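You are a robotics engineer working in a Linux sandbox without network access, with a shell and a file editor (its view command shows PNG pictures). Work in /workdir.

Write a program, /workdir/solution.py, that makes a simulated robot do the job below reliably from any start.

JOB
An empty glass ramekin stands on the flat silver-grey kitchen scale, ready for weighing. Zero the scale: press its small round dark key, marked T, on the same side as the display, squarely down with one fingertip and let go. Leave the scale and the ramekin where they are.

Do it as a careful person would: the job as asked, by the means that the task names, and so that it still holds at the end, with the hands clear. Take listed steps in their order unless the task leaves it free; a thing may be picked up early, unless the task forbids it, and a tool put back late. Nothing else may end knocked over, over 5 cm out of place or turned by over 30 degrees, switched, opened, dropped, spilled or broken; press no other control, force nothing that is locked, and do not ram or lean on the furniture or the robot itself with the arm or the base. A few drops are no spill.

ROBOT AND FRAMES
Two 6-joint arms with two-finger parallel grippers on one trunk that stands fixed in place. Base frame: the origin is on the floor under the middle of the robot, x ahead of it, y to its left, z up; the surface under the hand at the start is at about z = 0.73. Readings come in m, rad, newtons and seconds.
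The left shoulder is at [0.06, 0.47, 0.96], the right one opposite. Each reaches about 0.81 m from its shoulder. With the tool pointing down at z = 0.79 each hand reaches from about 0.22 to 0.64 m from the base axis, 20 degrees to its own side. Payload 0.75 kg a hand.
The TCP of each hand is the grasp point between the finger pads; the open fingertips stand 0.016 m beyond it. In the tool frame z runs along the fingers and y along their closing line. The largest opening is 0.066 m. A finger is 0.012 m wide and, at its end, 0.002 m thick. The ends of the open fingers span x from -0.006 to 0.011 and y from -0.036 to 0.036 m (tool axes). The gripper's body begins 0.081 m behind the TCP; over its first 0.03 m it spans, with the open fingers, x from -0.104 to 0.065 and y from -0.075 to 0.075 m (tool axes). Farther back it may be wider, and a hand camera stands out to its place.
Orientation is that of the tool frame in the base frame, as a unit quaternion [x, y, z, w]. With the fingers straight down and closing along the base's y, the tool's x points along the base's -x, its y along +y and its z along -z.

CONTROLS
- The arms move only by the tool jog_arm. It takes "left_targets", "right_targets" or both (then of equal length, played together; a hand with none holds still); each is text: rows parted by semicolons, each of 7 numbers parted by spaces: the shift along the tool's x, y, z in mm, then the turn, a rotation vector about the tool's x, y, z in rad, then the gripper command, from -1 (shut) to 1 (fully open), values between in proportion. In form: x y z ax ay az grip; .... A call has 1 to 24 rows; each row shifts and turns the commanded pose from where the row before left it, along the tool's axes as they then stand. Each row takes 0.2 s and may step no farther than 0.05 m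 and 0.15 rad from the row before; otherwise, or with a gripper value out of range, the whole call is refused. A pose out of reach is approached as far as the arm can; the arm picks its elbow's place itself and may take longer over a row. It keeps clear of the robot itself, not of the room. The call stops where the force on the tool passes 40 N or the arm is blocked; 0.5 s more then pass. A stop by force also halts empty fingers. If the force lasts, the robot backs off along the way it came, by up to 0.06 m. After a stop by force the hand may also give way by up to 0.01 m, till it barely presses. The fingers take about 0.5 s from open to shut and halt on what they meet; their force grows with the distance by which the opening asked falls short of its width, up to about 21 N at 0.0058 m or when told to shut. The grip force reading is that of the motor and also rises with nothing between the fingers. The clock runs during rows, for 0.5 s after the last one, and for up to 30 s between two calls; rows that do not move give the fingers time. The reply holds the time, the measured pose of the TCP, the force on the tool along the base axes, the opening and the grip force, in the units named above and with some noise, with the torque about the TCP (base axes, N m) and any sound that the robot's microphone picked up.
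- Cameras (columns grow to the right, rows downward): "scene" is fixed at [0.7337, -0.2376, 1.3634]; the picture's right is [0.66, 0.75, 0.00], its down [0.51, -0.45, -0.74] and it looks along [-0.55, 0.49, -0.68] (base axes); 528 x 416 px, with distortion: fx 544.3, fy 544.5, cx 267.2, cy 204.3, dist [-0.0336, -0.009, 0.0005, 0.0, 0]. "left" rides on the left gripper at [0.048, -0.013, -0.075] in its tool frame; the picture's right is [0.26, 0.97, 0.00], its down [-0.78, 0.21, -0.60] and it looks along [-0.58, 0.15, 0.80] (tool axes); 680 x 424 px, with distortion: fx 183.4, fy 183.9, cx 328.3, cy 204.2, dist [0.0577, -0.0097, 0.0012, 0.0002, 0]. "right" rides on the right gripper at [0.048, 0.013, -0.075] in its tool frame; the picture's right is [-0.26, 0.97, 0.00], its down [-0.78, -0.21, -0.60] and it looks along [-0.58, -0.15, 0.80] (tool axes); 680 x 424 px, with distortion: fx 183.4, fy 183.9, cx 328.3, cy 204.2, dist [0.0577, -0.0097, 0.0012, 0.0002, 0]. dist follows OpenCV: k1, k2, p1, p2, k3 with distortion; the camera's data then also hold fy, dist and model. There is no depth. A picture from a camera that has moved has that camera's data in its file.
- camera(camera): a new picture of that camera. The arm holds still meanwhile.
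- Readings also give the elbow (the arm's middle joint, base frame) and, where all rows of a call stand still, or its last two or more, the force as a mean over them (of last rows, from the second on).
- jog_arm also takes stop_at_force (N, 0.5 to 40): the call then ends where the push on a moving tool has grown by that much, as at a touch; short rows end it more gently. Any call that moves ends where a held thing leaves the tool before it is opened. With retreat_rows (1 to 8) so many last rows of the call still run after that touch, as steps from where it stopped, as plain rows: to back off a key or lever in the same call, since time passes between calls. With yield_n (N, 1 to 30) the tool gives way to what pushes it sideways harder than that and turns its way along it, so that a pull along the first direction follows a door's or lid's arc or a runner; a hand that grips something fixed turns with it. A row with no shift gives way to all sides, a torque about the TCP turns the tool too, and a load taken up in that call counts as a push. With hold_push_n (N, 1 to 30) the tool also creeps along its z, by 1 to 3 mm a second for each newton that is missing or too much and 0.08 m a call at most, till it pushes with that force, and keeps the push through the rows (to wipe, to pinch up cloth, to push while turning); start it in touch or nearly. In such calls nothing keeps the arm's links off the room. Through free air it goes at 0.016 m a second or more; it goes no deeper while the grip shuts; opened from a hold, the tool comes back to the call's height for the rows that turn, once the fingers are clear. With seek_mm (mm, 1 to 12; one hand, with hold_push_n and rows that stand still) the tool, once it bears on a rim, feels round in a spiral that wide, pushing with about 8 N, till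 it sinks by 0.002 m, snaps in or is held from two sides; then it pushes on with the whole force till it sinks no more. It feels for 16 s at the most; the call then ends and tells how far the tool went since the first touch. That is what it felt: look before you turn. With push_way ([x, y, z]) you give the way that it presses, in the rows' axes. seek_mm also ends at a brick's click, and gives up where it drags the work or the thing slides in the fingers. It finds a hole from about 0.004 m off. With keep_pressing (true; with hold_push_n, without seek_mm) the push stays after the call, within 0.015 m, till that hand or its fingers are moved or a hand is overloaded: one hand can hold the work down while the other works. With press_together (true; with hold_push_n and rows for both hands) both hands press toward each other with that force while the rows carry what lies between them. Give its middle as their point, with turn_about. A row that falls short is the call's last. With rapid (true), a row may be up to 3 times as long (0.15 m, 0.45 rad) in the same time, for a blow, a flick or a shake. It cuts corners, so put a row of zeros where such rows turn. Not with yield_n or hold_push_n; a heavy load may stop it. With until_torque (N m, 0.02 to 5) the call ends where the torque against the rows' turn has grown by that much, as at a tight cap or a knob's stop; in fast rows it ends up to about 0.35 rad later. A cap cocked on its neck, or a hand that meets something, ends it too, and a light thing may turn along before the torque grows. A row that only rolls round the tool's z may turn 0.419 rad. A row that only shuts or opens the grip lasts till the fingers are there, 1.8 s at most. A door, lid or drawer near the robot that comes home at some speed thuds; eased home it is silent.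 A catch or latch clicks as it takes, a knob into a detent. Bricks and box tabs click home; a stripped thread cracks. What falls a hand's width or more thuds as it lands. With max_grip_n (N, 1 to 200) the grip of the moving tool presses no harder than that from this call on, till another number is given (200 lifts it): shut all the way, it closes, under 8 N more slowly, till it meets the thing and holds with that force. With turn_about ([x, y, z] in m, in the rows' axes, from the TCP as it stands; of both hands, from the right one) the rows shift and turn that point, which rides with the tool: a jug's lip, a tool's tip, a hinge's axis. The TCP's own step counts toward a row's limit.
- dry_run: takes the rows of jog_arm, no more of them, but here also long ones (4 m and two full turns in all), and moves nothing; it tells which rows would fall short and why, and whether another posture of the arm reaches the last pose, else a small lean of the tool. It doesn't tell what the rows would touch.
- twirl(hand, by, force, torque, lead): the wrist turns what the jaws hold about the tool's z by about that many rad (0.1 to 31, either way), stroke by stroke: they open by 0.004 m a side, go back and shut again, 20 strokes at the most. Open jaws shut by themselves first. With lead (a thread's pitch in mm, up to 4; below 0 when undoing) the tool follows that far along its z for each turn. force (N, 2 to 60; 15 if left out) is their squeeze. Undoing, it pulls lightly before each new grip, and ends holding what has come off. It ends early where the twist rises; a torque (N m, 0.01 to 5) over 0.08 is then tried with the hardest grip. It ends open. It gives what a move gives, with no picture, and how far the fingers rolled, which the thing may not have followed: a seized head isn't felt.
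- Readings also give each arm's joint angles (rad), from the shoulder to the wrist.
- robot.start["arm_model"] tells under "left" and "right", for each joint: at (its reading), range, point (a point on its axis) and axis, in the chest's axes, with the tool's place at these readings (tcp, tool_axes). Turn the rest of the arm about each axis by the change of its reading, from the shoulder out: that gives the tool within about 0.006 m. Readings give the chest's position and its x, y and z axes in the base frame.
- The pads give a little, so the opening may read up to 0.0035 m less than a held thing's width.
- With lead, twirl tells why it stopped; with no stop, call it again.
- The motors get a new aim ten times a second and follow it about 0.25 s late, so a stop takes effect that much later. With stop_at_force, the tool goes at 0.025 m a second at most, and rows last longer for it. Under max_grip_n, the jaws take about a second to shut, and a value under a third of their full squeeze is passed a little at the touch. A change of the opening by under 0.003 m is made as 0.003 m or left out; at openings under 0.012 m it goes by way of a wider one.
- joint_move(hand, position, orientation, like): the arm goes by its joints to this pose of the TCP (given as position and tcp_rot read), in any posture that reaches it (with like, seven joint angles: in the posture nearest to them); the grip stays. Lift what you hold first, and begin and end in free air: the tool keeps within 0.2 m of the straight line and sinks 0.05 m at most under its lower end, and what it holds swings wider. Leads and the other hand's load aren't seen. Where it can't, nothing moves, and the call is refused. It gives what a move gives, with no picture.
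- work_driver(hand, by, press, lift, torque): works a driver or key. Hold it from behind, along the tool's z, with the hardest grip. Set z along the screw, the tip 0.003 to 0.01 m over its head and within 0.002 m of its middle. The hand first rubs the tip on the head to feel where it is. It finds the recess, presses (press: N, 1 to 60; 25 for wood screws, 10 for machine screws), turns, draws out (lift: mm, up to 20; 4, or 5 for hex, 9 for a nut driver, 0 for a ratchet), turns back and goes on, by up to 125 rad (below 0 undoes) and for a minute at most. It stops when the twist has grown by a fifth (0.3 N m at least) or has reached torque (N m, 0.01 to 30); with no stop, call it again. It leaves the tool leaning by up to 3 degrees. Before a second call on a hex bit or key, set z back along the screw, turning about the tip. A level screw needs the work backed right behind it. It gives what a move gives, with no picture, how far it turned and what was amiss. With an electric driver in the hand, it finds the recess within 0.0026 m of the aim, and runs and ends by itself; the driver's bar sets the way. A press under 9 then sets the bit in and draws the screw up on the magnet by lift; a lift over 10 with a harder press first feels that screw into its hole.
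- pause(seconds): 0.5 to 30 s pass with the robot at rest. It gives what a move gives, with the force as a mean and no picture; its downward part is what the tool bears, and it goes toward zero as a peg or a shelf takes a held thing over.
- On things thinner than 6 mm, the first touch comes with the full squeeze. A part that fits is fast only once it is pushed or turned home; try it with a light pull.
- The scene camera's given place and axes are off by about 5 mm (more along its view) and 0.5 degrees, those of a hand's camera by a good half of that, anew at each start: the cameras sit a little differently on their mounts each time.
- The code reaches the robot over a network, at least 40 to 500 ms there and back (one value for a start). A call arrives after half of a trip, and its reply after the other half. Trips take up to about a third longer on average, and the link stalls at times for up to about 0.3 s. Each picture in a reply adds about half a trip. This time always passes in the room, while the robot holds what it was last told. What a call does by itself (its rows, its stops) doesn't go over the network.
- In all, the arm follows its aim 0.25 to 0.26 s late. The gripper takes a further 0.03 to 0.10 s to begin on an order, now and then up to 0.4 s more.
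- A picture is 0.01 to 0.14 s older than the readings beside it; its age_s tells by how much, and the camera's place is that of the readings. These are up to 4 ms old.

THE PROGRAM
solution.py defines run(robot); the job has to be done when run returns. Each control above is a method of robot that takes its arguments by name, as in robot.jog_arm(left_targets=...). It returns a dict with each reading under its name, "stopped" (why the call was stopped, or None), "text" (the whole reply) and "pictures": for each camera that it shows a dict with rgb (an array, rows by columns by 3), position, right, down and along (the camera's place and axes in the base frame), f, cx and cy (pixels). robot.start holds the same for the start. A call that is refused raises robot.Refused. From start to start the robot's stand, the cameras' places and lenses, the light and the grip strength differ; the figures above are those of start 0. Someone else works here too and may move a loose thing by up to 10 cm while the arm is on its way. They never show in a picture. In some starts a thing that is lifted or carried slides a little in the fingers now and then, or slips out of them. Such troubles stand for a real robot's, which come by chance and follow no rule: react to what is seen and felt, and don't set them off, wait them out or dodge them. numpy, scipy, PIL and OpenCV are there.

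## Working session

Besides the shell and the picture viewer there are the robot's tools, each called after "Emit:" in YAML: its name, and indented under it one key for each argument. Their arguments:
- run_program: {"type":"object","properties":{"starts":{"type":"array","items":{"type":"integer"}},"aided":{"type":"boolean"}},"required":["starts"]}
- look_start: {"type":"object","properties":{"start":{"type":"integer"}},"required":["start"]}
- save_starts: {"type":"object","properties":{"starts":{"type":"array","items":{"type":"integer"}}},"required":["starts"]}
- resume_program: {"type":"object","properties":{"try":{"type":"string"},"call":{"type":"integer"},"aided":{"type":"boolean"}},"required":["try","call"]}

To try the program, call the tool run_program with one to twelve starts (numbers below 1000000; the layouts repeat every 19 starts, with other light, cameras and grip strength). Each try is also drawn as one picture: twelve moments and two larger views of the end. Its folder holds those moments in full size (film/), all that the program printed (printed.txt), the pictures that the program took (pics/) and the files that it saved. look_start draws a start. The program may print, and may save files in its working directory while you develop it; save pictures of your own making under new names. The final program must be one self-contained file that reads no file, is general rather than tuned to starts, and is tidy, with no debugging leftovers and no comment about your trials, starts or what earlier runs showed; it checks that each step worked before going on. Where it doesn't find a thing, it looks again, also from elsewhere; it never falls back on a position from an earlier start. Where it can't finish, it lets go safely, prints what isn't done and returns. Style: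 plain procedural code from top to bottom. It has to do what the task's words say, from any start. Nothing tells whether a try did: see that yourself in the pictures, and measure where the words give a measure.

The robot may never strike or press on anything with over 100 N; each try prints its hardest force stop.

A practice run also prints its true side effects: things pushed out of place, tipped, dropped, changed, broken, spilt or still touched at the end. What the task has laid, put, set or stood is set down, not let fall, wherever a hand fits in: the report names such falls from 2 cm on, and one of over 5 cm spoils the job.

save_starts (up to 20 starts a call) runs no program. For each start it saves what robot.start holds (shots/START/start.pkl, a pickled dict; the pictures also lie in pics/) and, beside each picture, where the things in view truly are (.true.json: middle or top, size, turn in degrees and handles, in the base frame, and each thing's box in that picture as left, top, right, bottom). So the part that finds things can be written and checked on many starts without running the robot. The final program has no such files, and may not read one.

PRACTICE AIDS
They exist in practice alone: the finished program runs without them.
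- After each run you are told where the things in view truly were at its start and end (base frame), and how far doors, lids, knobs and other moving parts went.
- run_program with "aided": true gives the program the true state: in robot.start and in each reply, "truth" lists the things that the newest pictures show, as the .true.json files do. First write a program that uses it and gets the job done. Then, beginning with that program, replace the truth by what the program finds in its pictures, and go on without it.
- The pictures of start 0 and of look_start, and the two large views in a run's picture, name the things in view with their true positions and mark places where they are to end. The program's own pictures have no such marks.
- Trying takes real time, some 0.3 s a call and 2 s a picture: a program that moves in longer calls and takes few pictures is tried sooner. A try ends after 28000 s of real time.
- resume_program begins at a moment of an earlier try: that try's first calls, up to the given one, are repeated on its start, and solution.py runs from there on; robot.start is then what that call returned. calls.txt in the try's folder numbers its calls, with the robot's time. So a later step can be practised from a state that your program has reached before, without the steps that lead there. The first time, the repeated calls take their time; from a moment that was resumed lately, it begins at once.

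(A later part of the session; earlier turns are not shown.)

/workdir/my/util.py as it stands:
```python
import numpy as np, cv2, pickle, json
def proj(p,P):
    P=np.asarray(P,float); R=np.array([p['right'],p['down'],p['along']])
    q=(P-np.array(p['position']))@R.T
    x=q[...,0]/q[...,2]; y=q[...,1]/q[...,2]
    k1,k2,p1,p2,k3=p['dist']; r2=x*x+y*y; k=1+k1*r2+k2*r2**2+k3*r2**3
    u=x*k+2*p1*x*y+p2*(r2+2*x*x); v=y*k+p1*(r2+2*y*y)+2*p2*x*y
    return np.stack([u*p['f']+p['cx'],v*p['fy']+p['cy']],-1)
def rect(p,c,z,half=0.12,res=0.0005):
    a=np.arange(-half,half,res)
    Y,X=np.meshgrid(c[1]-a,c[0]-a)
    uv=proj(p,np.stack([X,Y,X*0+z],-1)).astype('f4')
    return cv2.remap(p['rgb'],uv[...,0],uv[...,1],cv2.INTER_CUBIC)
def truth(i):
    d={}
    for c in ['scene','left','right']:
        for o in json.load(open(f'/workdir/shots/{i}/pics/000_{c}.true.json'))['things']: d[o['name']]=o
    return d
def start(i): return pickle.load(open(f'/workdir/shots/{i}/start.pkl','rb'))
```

View /workdir/my/a.png

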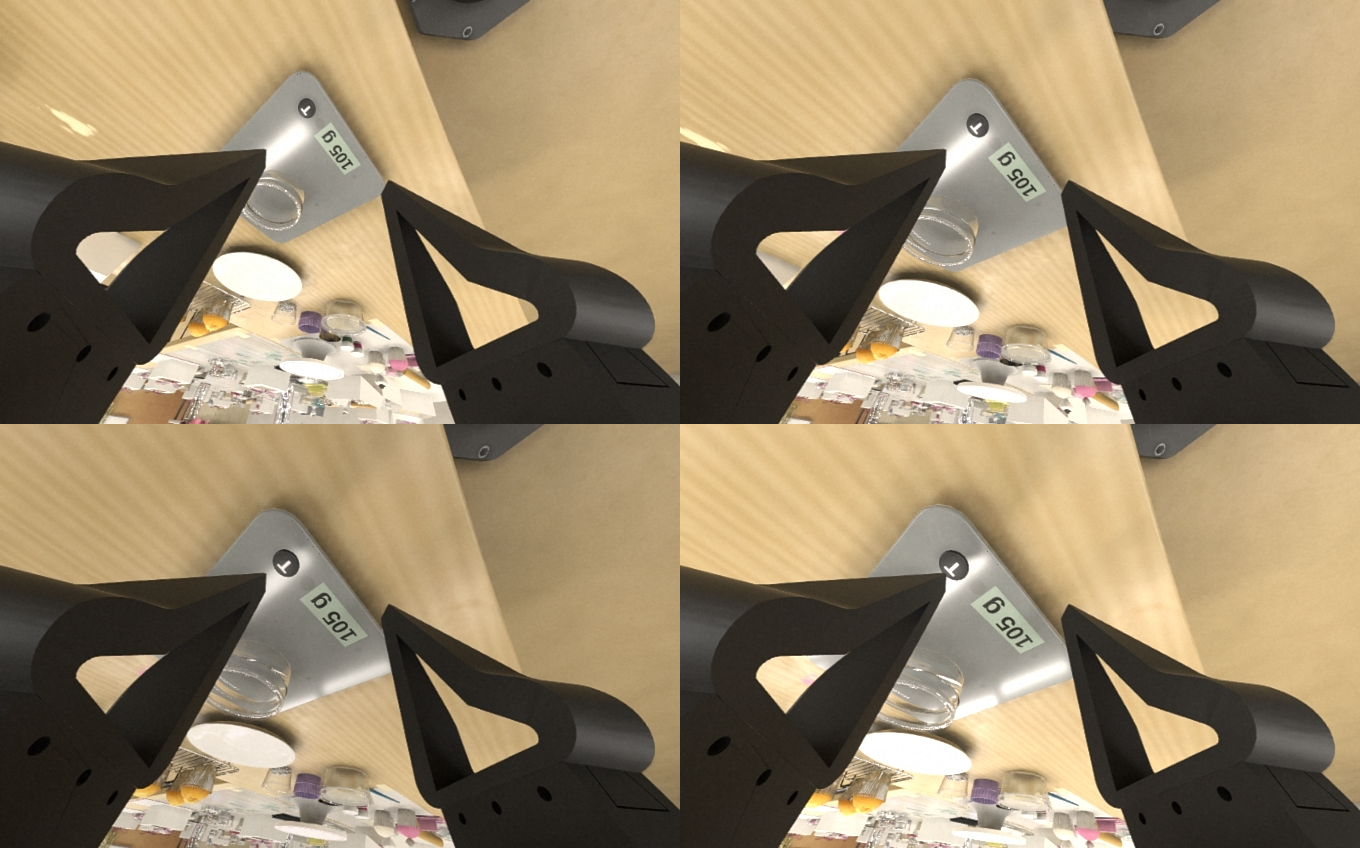

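View /workdir/runs/003_start1/film.png

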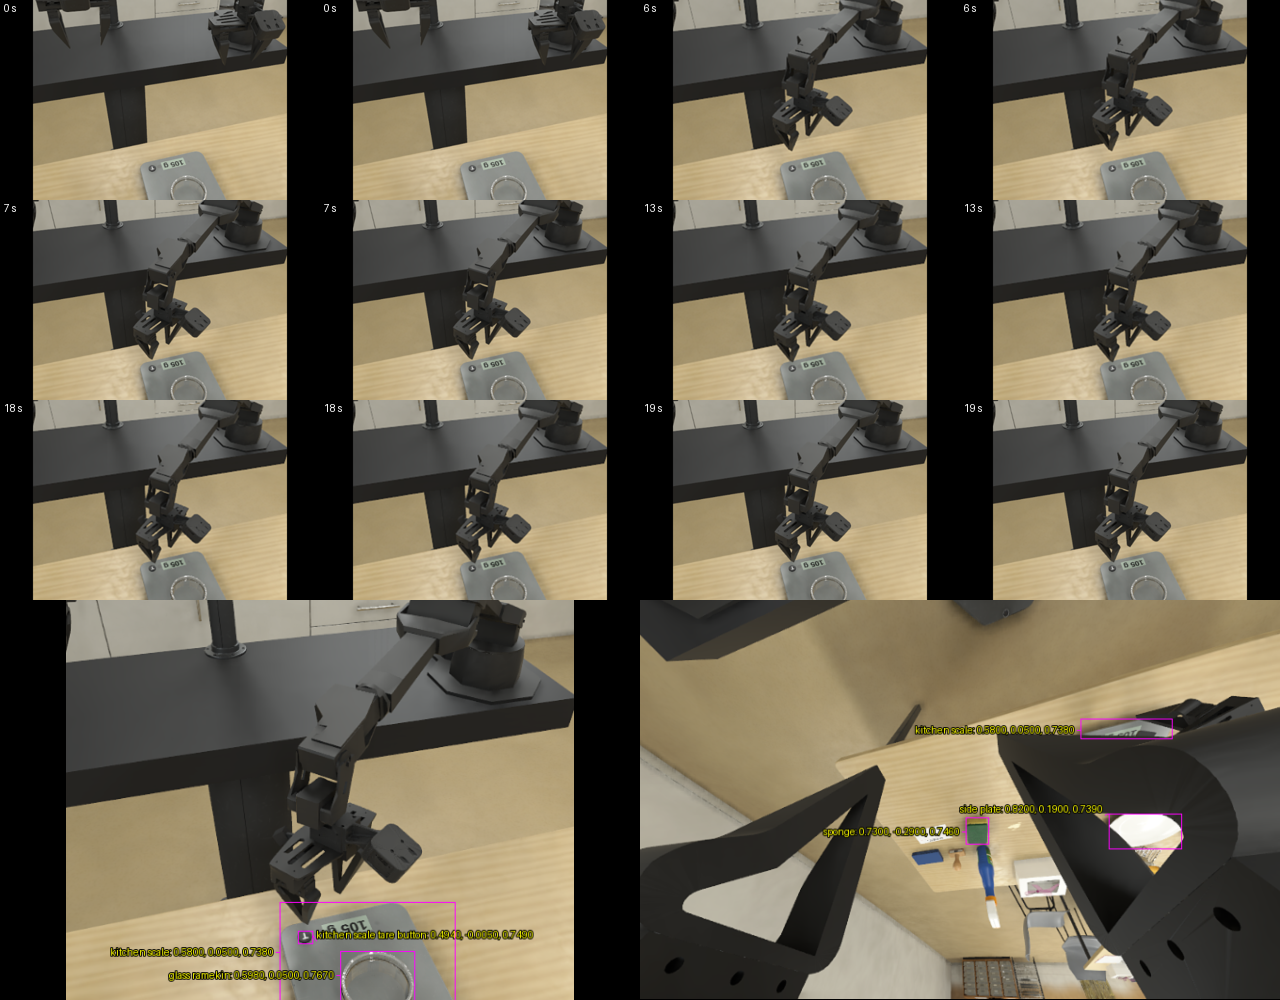

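```bash
cd /workdir; cat >> my/util.py <<'E'
from scipy.spatial.transform import Rotation as Rot
def loadpic(f):
    p=json.load(open(f[:-4]+'.json'))
    for k in ['position','right','down','along','dist']: p[k]=np.array(p[k],float)
    p['rgb']=cv2.imread(f)[...,::-1].copy(); return p
E
python3 -c "
import sys; sys.path.insert(0,'my')
from util import *
ims=[]
for i in [0,1,5,6,8,13]:
    s=start(i); h='left'; p=s['pictures'][h]
    R=Rot.from_quat(s[h+'_tcp_rot']).as_matrix(); t=np.array(s[h+'_position'])
    K=5; x0,y0=235,130
    im=cv2.resize(p['rgb'][y0:y0+90,x0:x0+180],None,fx=K,fy=K,interpolation=cv2.INTER_CUBIC)
    im=(255*(im/255.)**0.6).astype('u1')
    for sy in [-1,1]:
        for x in [-0.006,0.006]:
            for y in [0.033,0.035]:
                uv=proj(p,t+R@[x,sy*y,0.016]); c=((uv-[x0,y0]+.5)*K).astype(int); cv2.circle(im,tuple(map(int,c)),2,(255,0,0),-1)
    ims.append(im[...,::-1])
cv2.imwrite('my/a.png',np.vstack([np.hstack(ims[k:k+2]) for k in (0,2,4)]))
p=loadpic('runs/003_start1/pics/028_left.png')
cv2.imwrite('my/b.png',cv2.resize(p['rgb'][70:260,190:420],None,fx=6,fy=6,interpolation=cv2.INTER_CUBIC)[...,::-1])
L=pickle.load(open('runs/003_start1/log.pkl','rb'))
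for t,r in L:
    if 'left_position' in r: print(t,r['left_joint angles'],r['left_elbow'],r['left_position'])
print(L[2][1]['taken'],L[2][1]['pictures']['left'].keys())
"
```

```text
park [0.6, 0.279, 0.0, 1.442, 0.0, 1.433, 0.599] [0.1751, 0.3911, 1.2318] [0.418, 0.2245, 0.9876]
h0.12 [0.829, 1.004, 0.0, 0.524, -0.003, 1.501, 1.567] [0.253, 0.2599, 1.0712] [0.4711, 0.0233, 0.8859]
h0.06 [0.829, 1.031, 0.0, 0.651, -0.003, 1.339, 1.567] [0.2548, 0.2581, 1.063] [0.4729, 0.0209, 0.8309]
h0.03 [0.829, 1.063, 0.0, 0.693, -0.003, 1.265, 1.567] [0.2569, 0.255, 1.0541] [0.4725, 0.0212, 0.8001]
zero [0.829, 1.063, 0.0, 0.695, -0.003, 1.265, 1.567] [0.2569, 0.255, 1.0541] [0.4723, 0.0213, 0.7997]
zero [0.829, 1.065, 0.0, 0.695, -0.003, 1.265, 1.567] [0.2569, 0.255, 1.0541] [0.4721, 0.0213, 0.7994]
zero [0.829, 1.065, 0.0, 0.695, -0.003, 1.265, 1.567] [0.2569, 0.255, 1.0541] [0.472, 0.0214, 0.7991]
(2, 0, 0) [0.829, 1.073, 0.0, 0.689, -0.003, 1.267, 1.567] [0.2571, 0.2551, 1.051] [0.472, 0.0214, 0.7958]
(2, 0, 0) [0.827, 1.082, 0.0, 0.672, -0.003, 1.274, 1.567] [0.258, 0.2548, 1.0481] [0.4742, 0.0215, 0.7952]
(2, 0, 0) [0.824, 1.094, 0.0, 0.649, -0.003, 1.285, 1.566] [0.2601, 0.2541, 1.045] [0.4765, 0.0214, 0.7948]
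(-2, 0, 0) [0.824, 1.094, 0.0, 0.649, -0.005, 1.285, 1.566] [0.2601, 0.2541, 1.045] [0.4765, 0.0214, 0.7947]
(-2, 0, 0) [0.824, 1.096, 0.0, 0.667, -0.005, 1.278, 1.566] [0.26, 0.2541, 1.0439] [0.474, 0.0238, 0.7885]
(-2, 0, 0) [0.826, 1.096, 0.0, 0.691, -0.005, 1.265, 1.567] [0.259, 0.2541, 1.0439] [0.4704, 0.0259, 0.7803]
(0, 2, 0) [0.827, 1.098, 0.0, 0.709, -0.005, 1.257, 1.567] [0.259, 0.2541, 1.0439] [0.4683, 0.0281, 0.7748]
(0, 2, 0) [0.827, 1.093, 0.0, 0.726, -0.005, 1.248, 1.567] [0.2589, 0.254, 1.0448] [0.4665, 0.0297, 0.7724]
(0, 2, 0) [0.826, 1.082, 0.0, 0.744, -0.005, 1.241, 1.566] [0.2591, 0.255, 1.0479] [0.4667, 0.0314, 0.7731]
(0, -2, 0) [0.824, 1.082, 0.0, 0.745, -0.005, 1.239, 1.566] [0.2591, 0.255, 1.0479] [0.4667, 0.0315, 0.7731]
(0, -2, 0) [0.826, 1.08, 0.0, 0.723, -0.005, 1.248, 1.566] [0.259, 0.2551, 1.0489] [0.4697, 0.0281, 0.7803]
(0, -2, 0) [0.826, 1.08, 0.0, 0.7, -0.005, 1.26, 1.566] [0.258, 0.2552, 1.0491] [0.4717, 0.0249, 0.7882]
 dict_keys(['position', 'right', 'down', 'along', 'f', 'cx', 'cy', 'fy', 'dist', 'model', 'age_s', 'rgb'])
```

View /workdir/my/a.png

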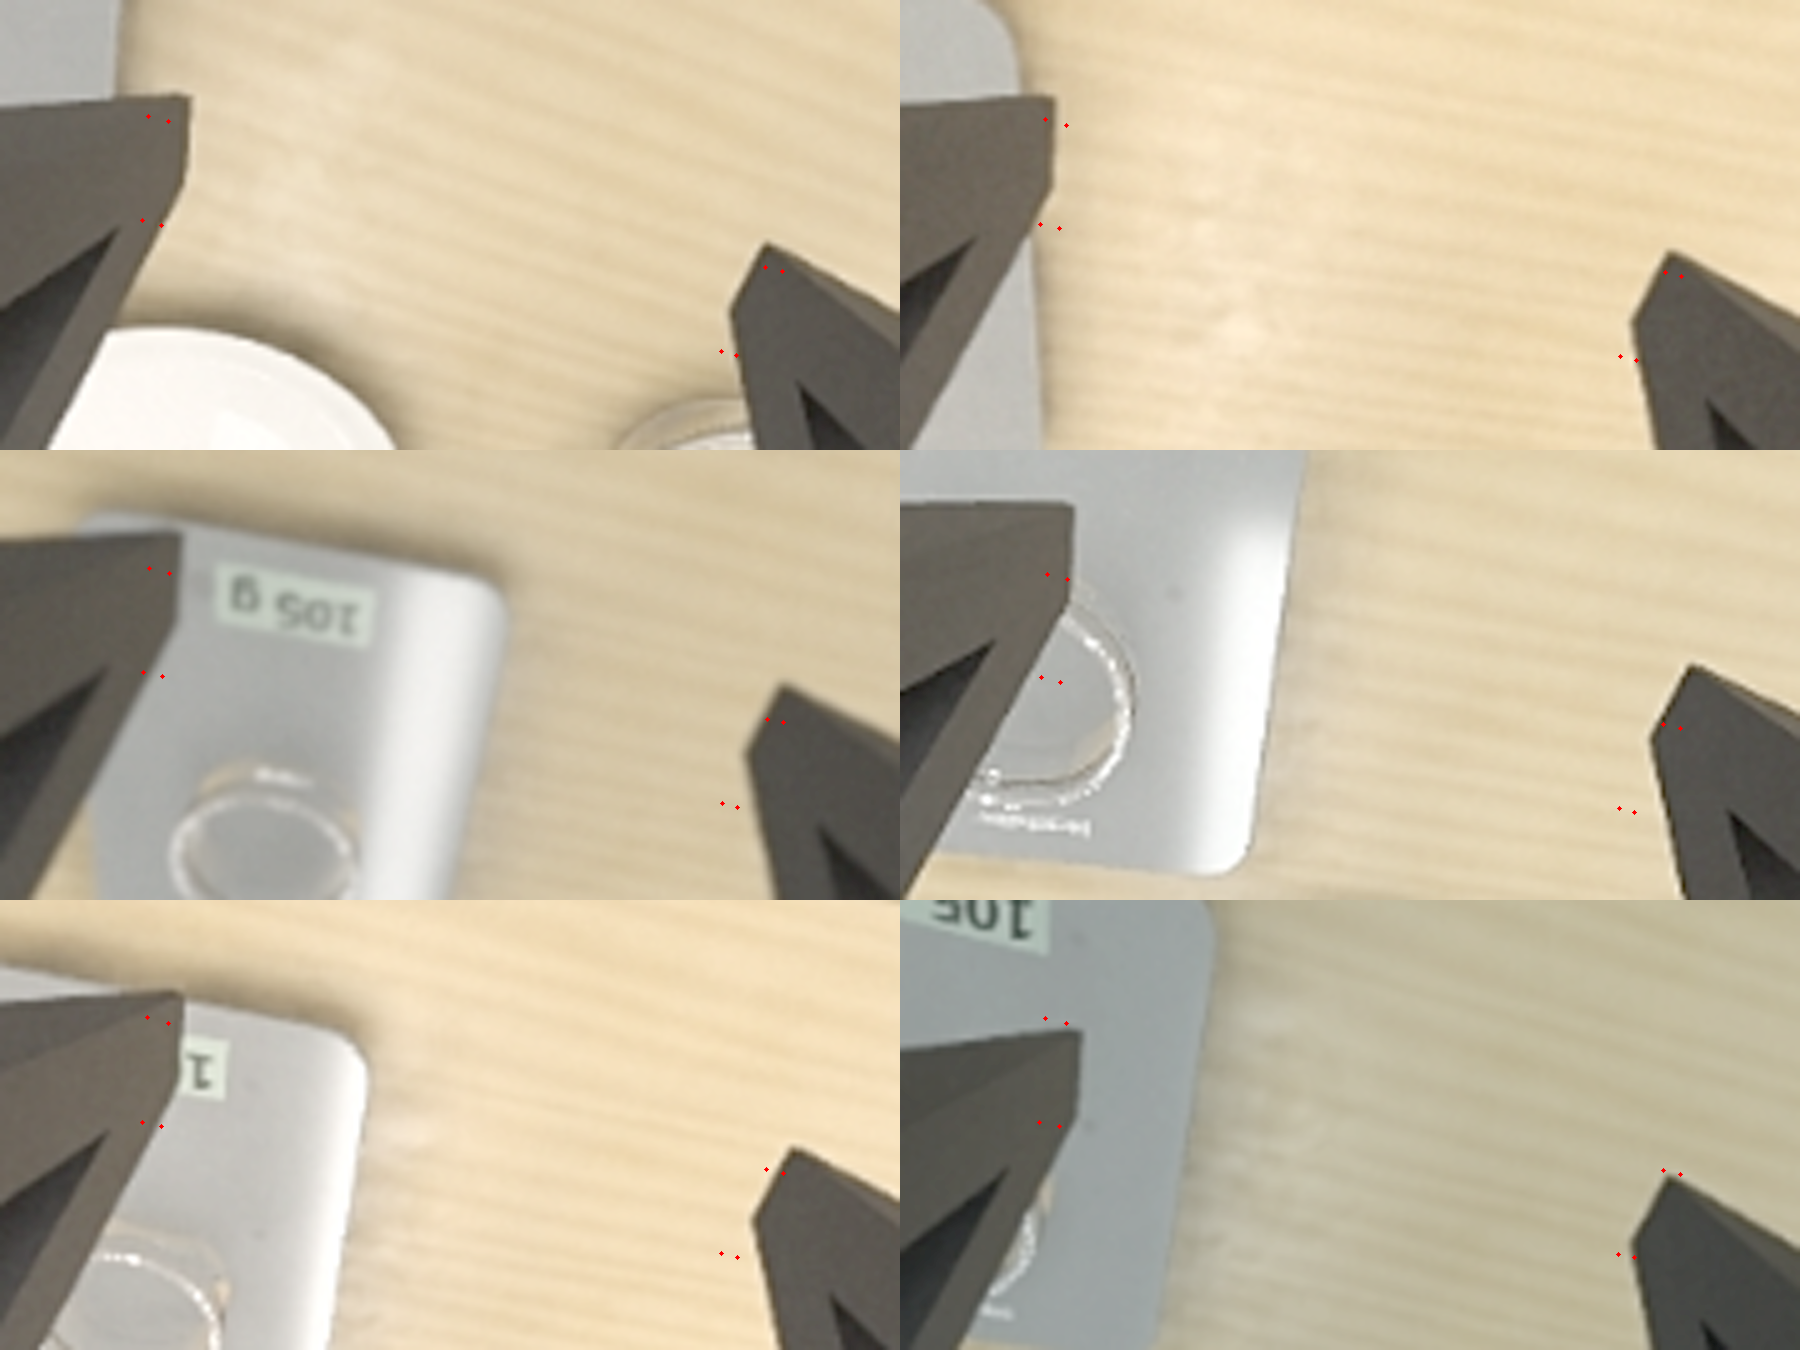

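View /workdir/my/b.png

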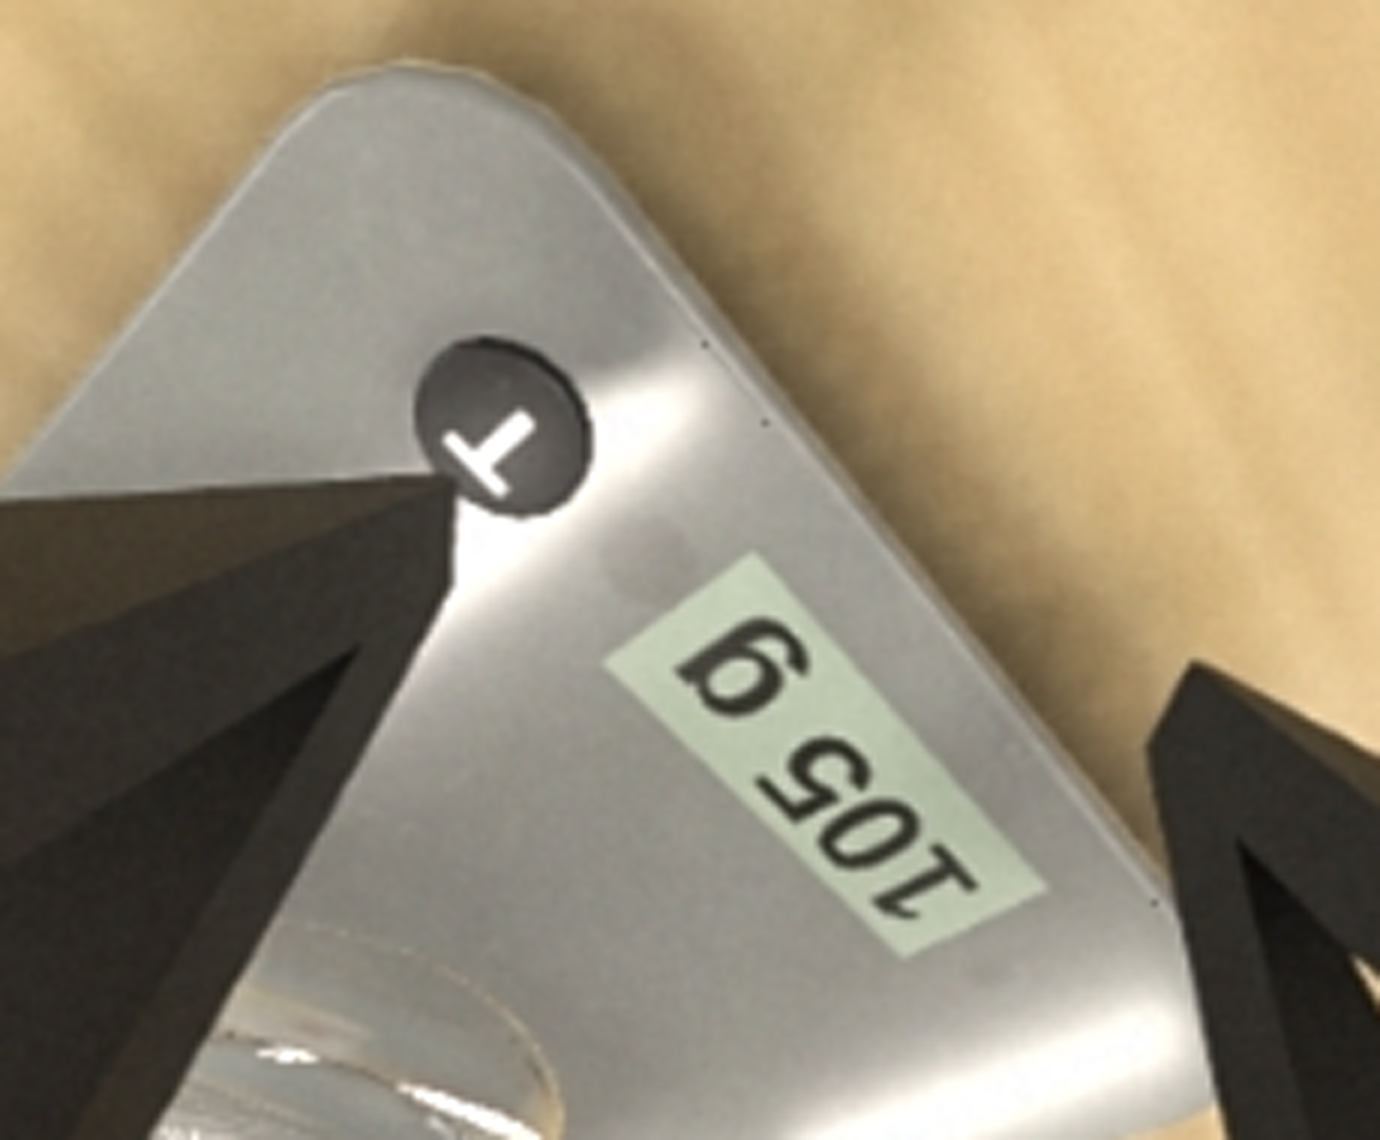

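```bash
cd /workdir; python3 -c "
import sys; sys.path.insert(0,'my')
from util import *
ims=[]
pics=[start(i)['pictures']['scene'] for i in (0,3,4,5,12,15,17)]+[loadpic('runs/003_start1/pics/028_left.png')]
keys=[truth(i)['kitchen scale tare button']['centre'] for i in (0,3,4,5,12,15,17,1)]
for p,k in zip(pics,keys):
    im=rect(p,np.array(k)+[0.0,0.04,0],0.748,0.09,0.0005)[60:280]
    L=np.log(im.astype('f4')+8)
    g=L[...,1]-0.7*L[...,0]-0.3*L[...,2]
    g2=L[...,1]-L[...,2]
    f=lambda g,s:cv2.cvtColor(np.clip(128+g*s,0,255).astype('u1'),cv2.COLOR_GRAY2BGR)
    ims.append(np.hstack([im[...,::-1],f(L[...,1]-L[...,0],800),f(g2,500),f(g,800)]))
cv2.imwrite('my/a.png',np.vstack(ims))
"
```

```text
(no output)
```

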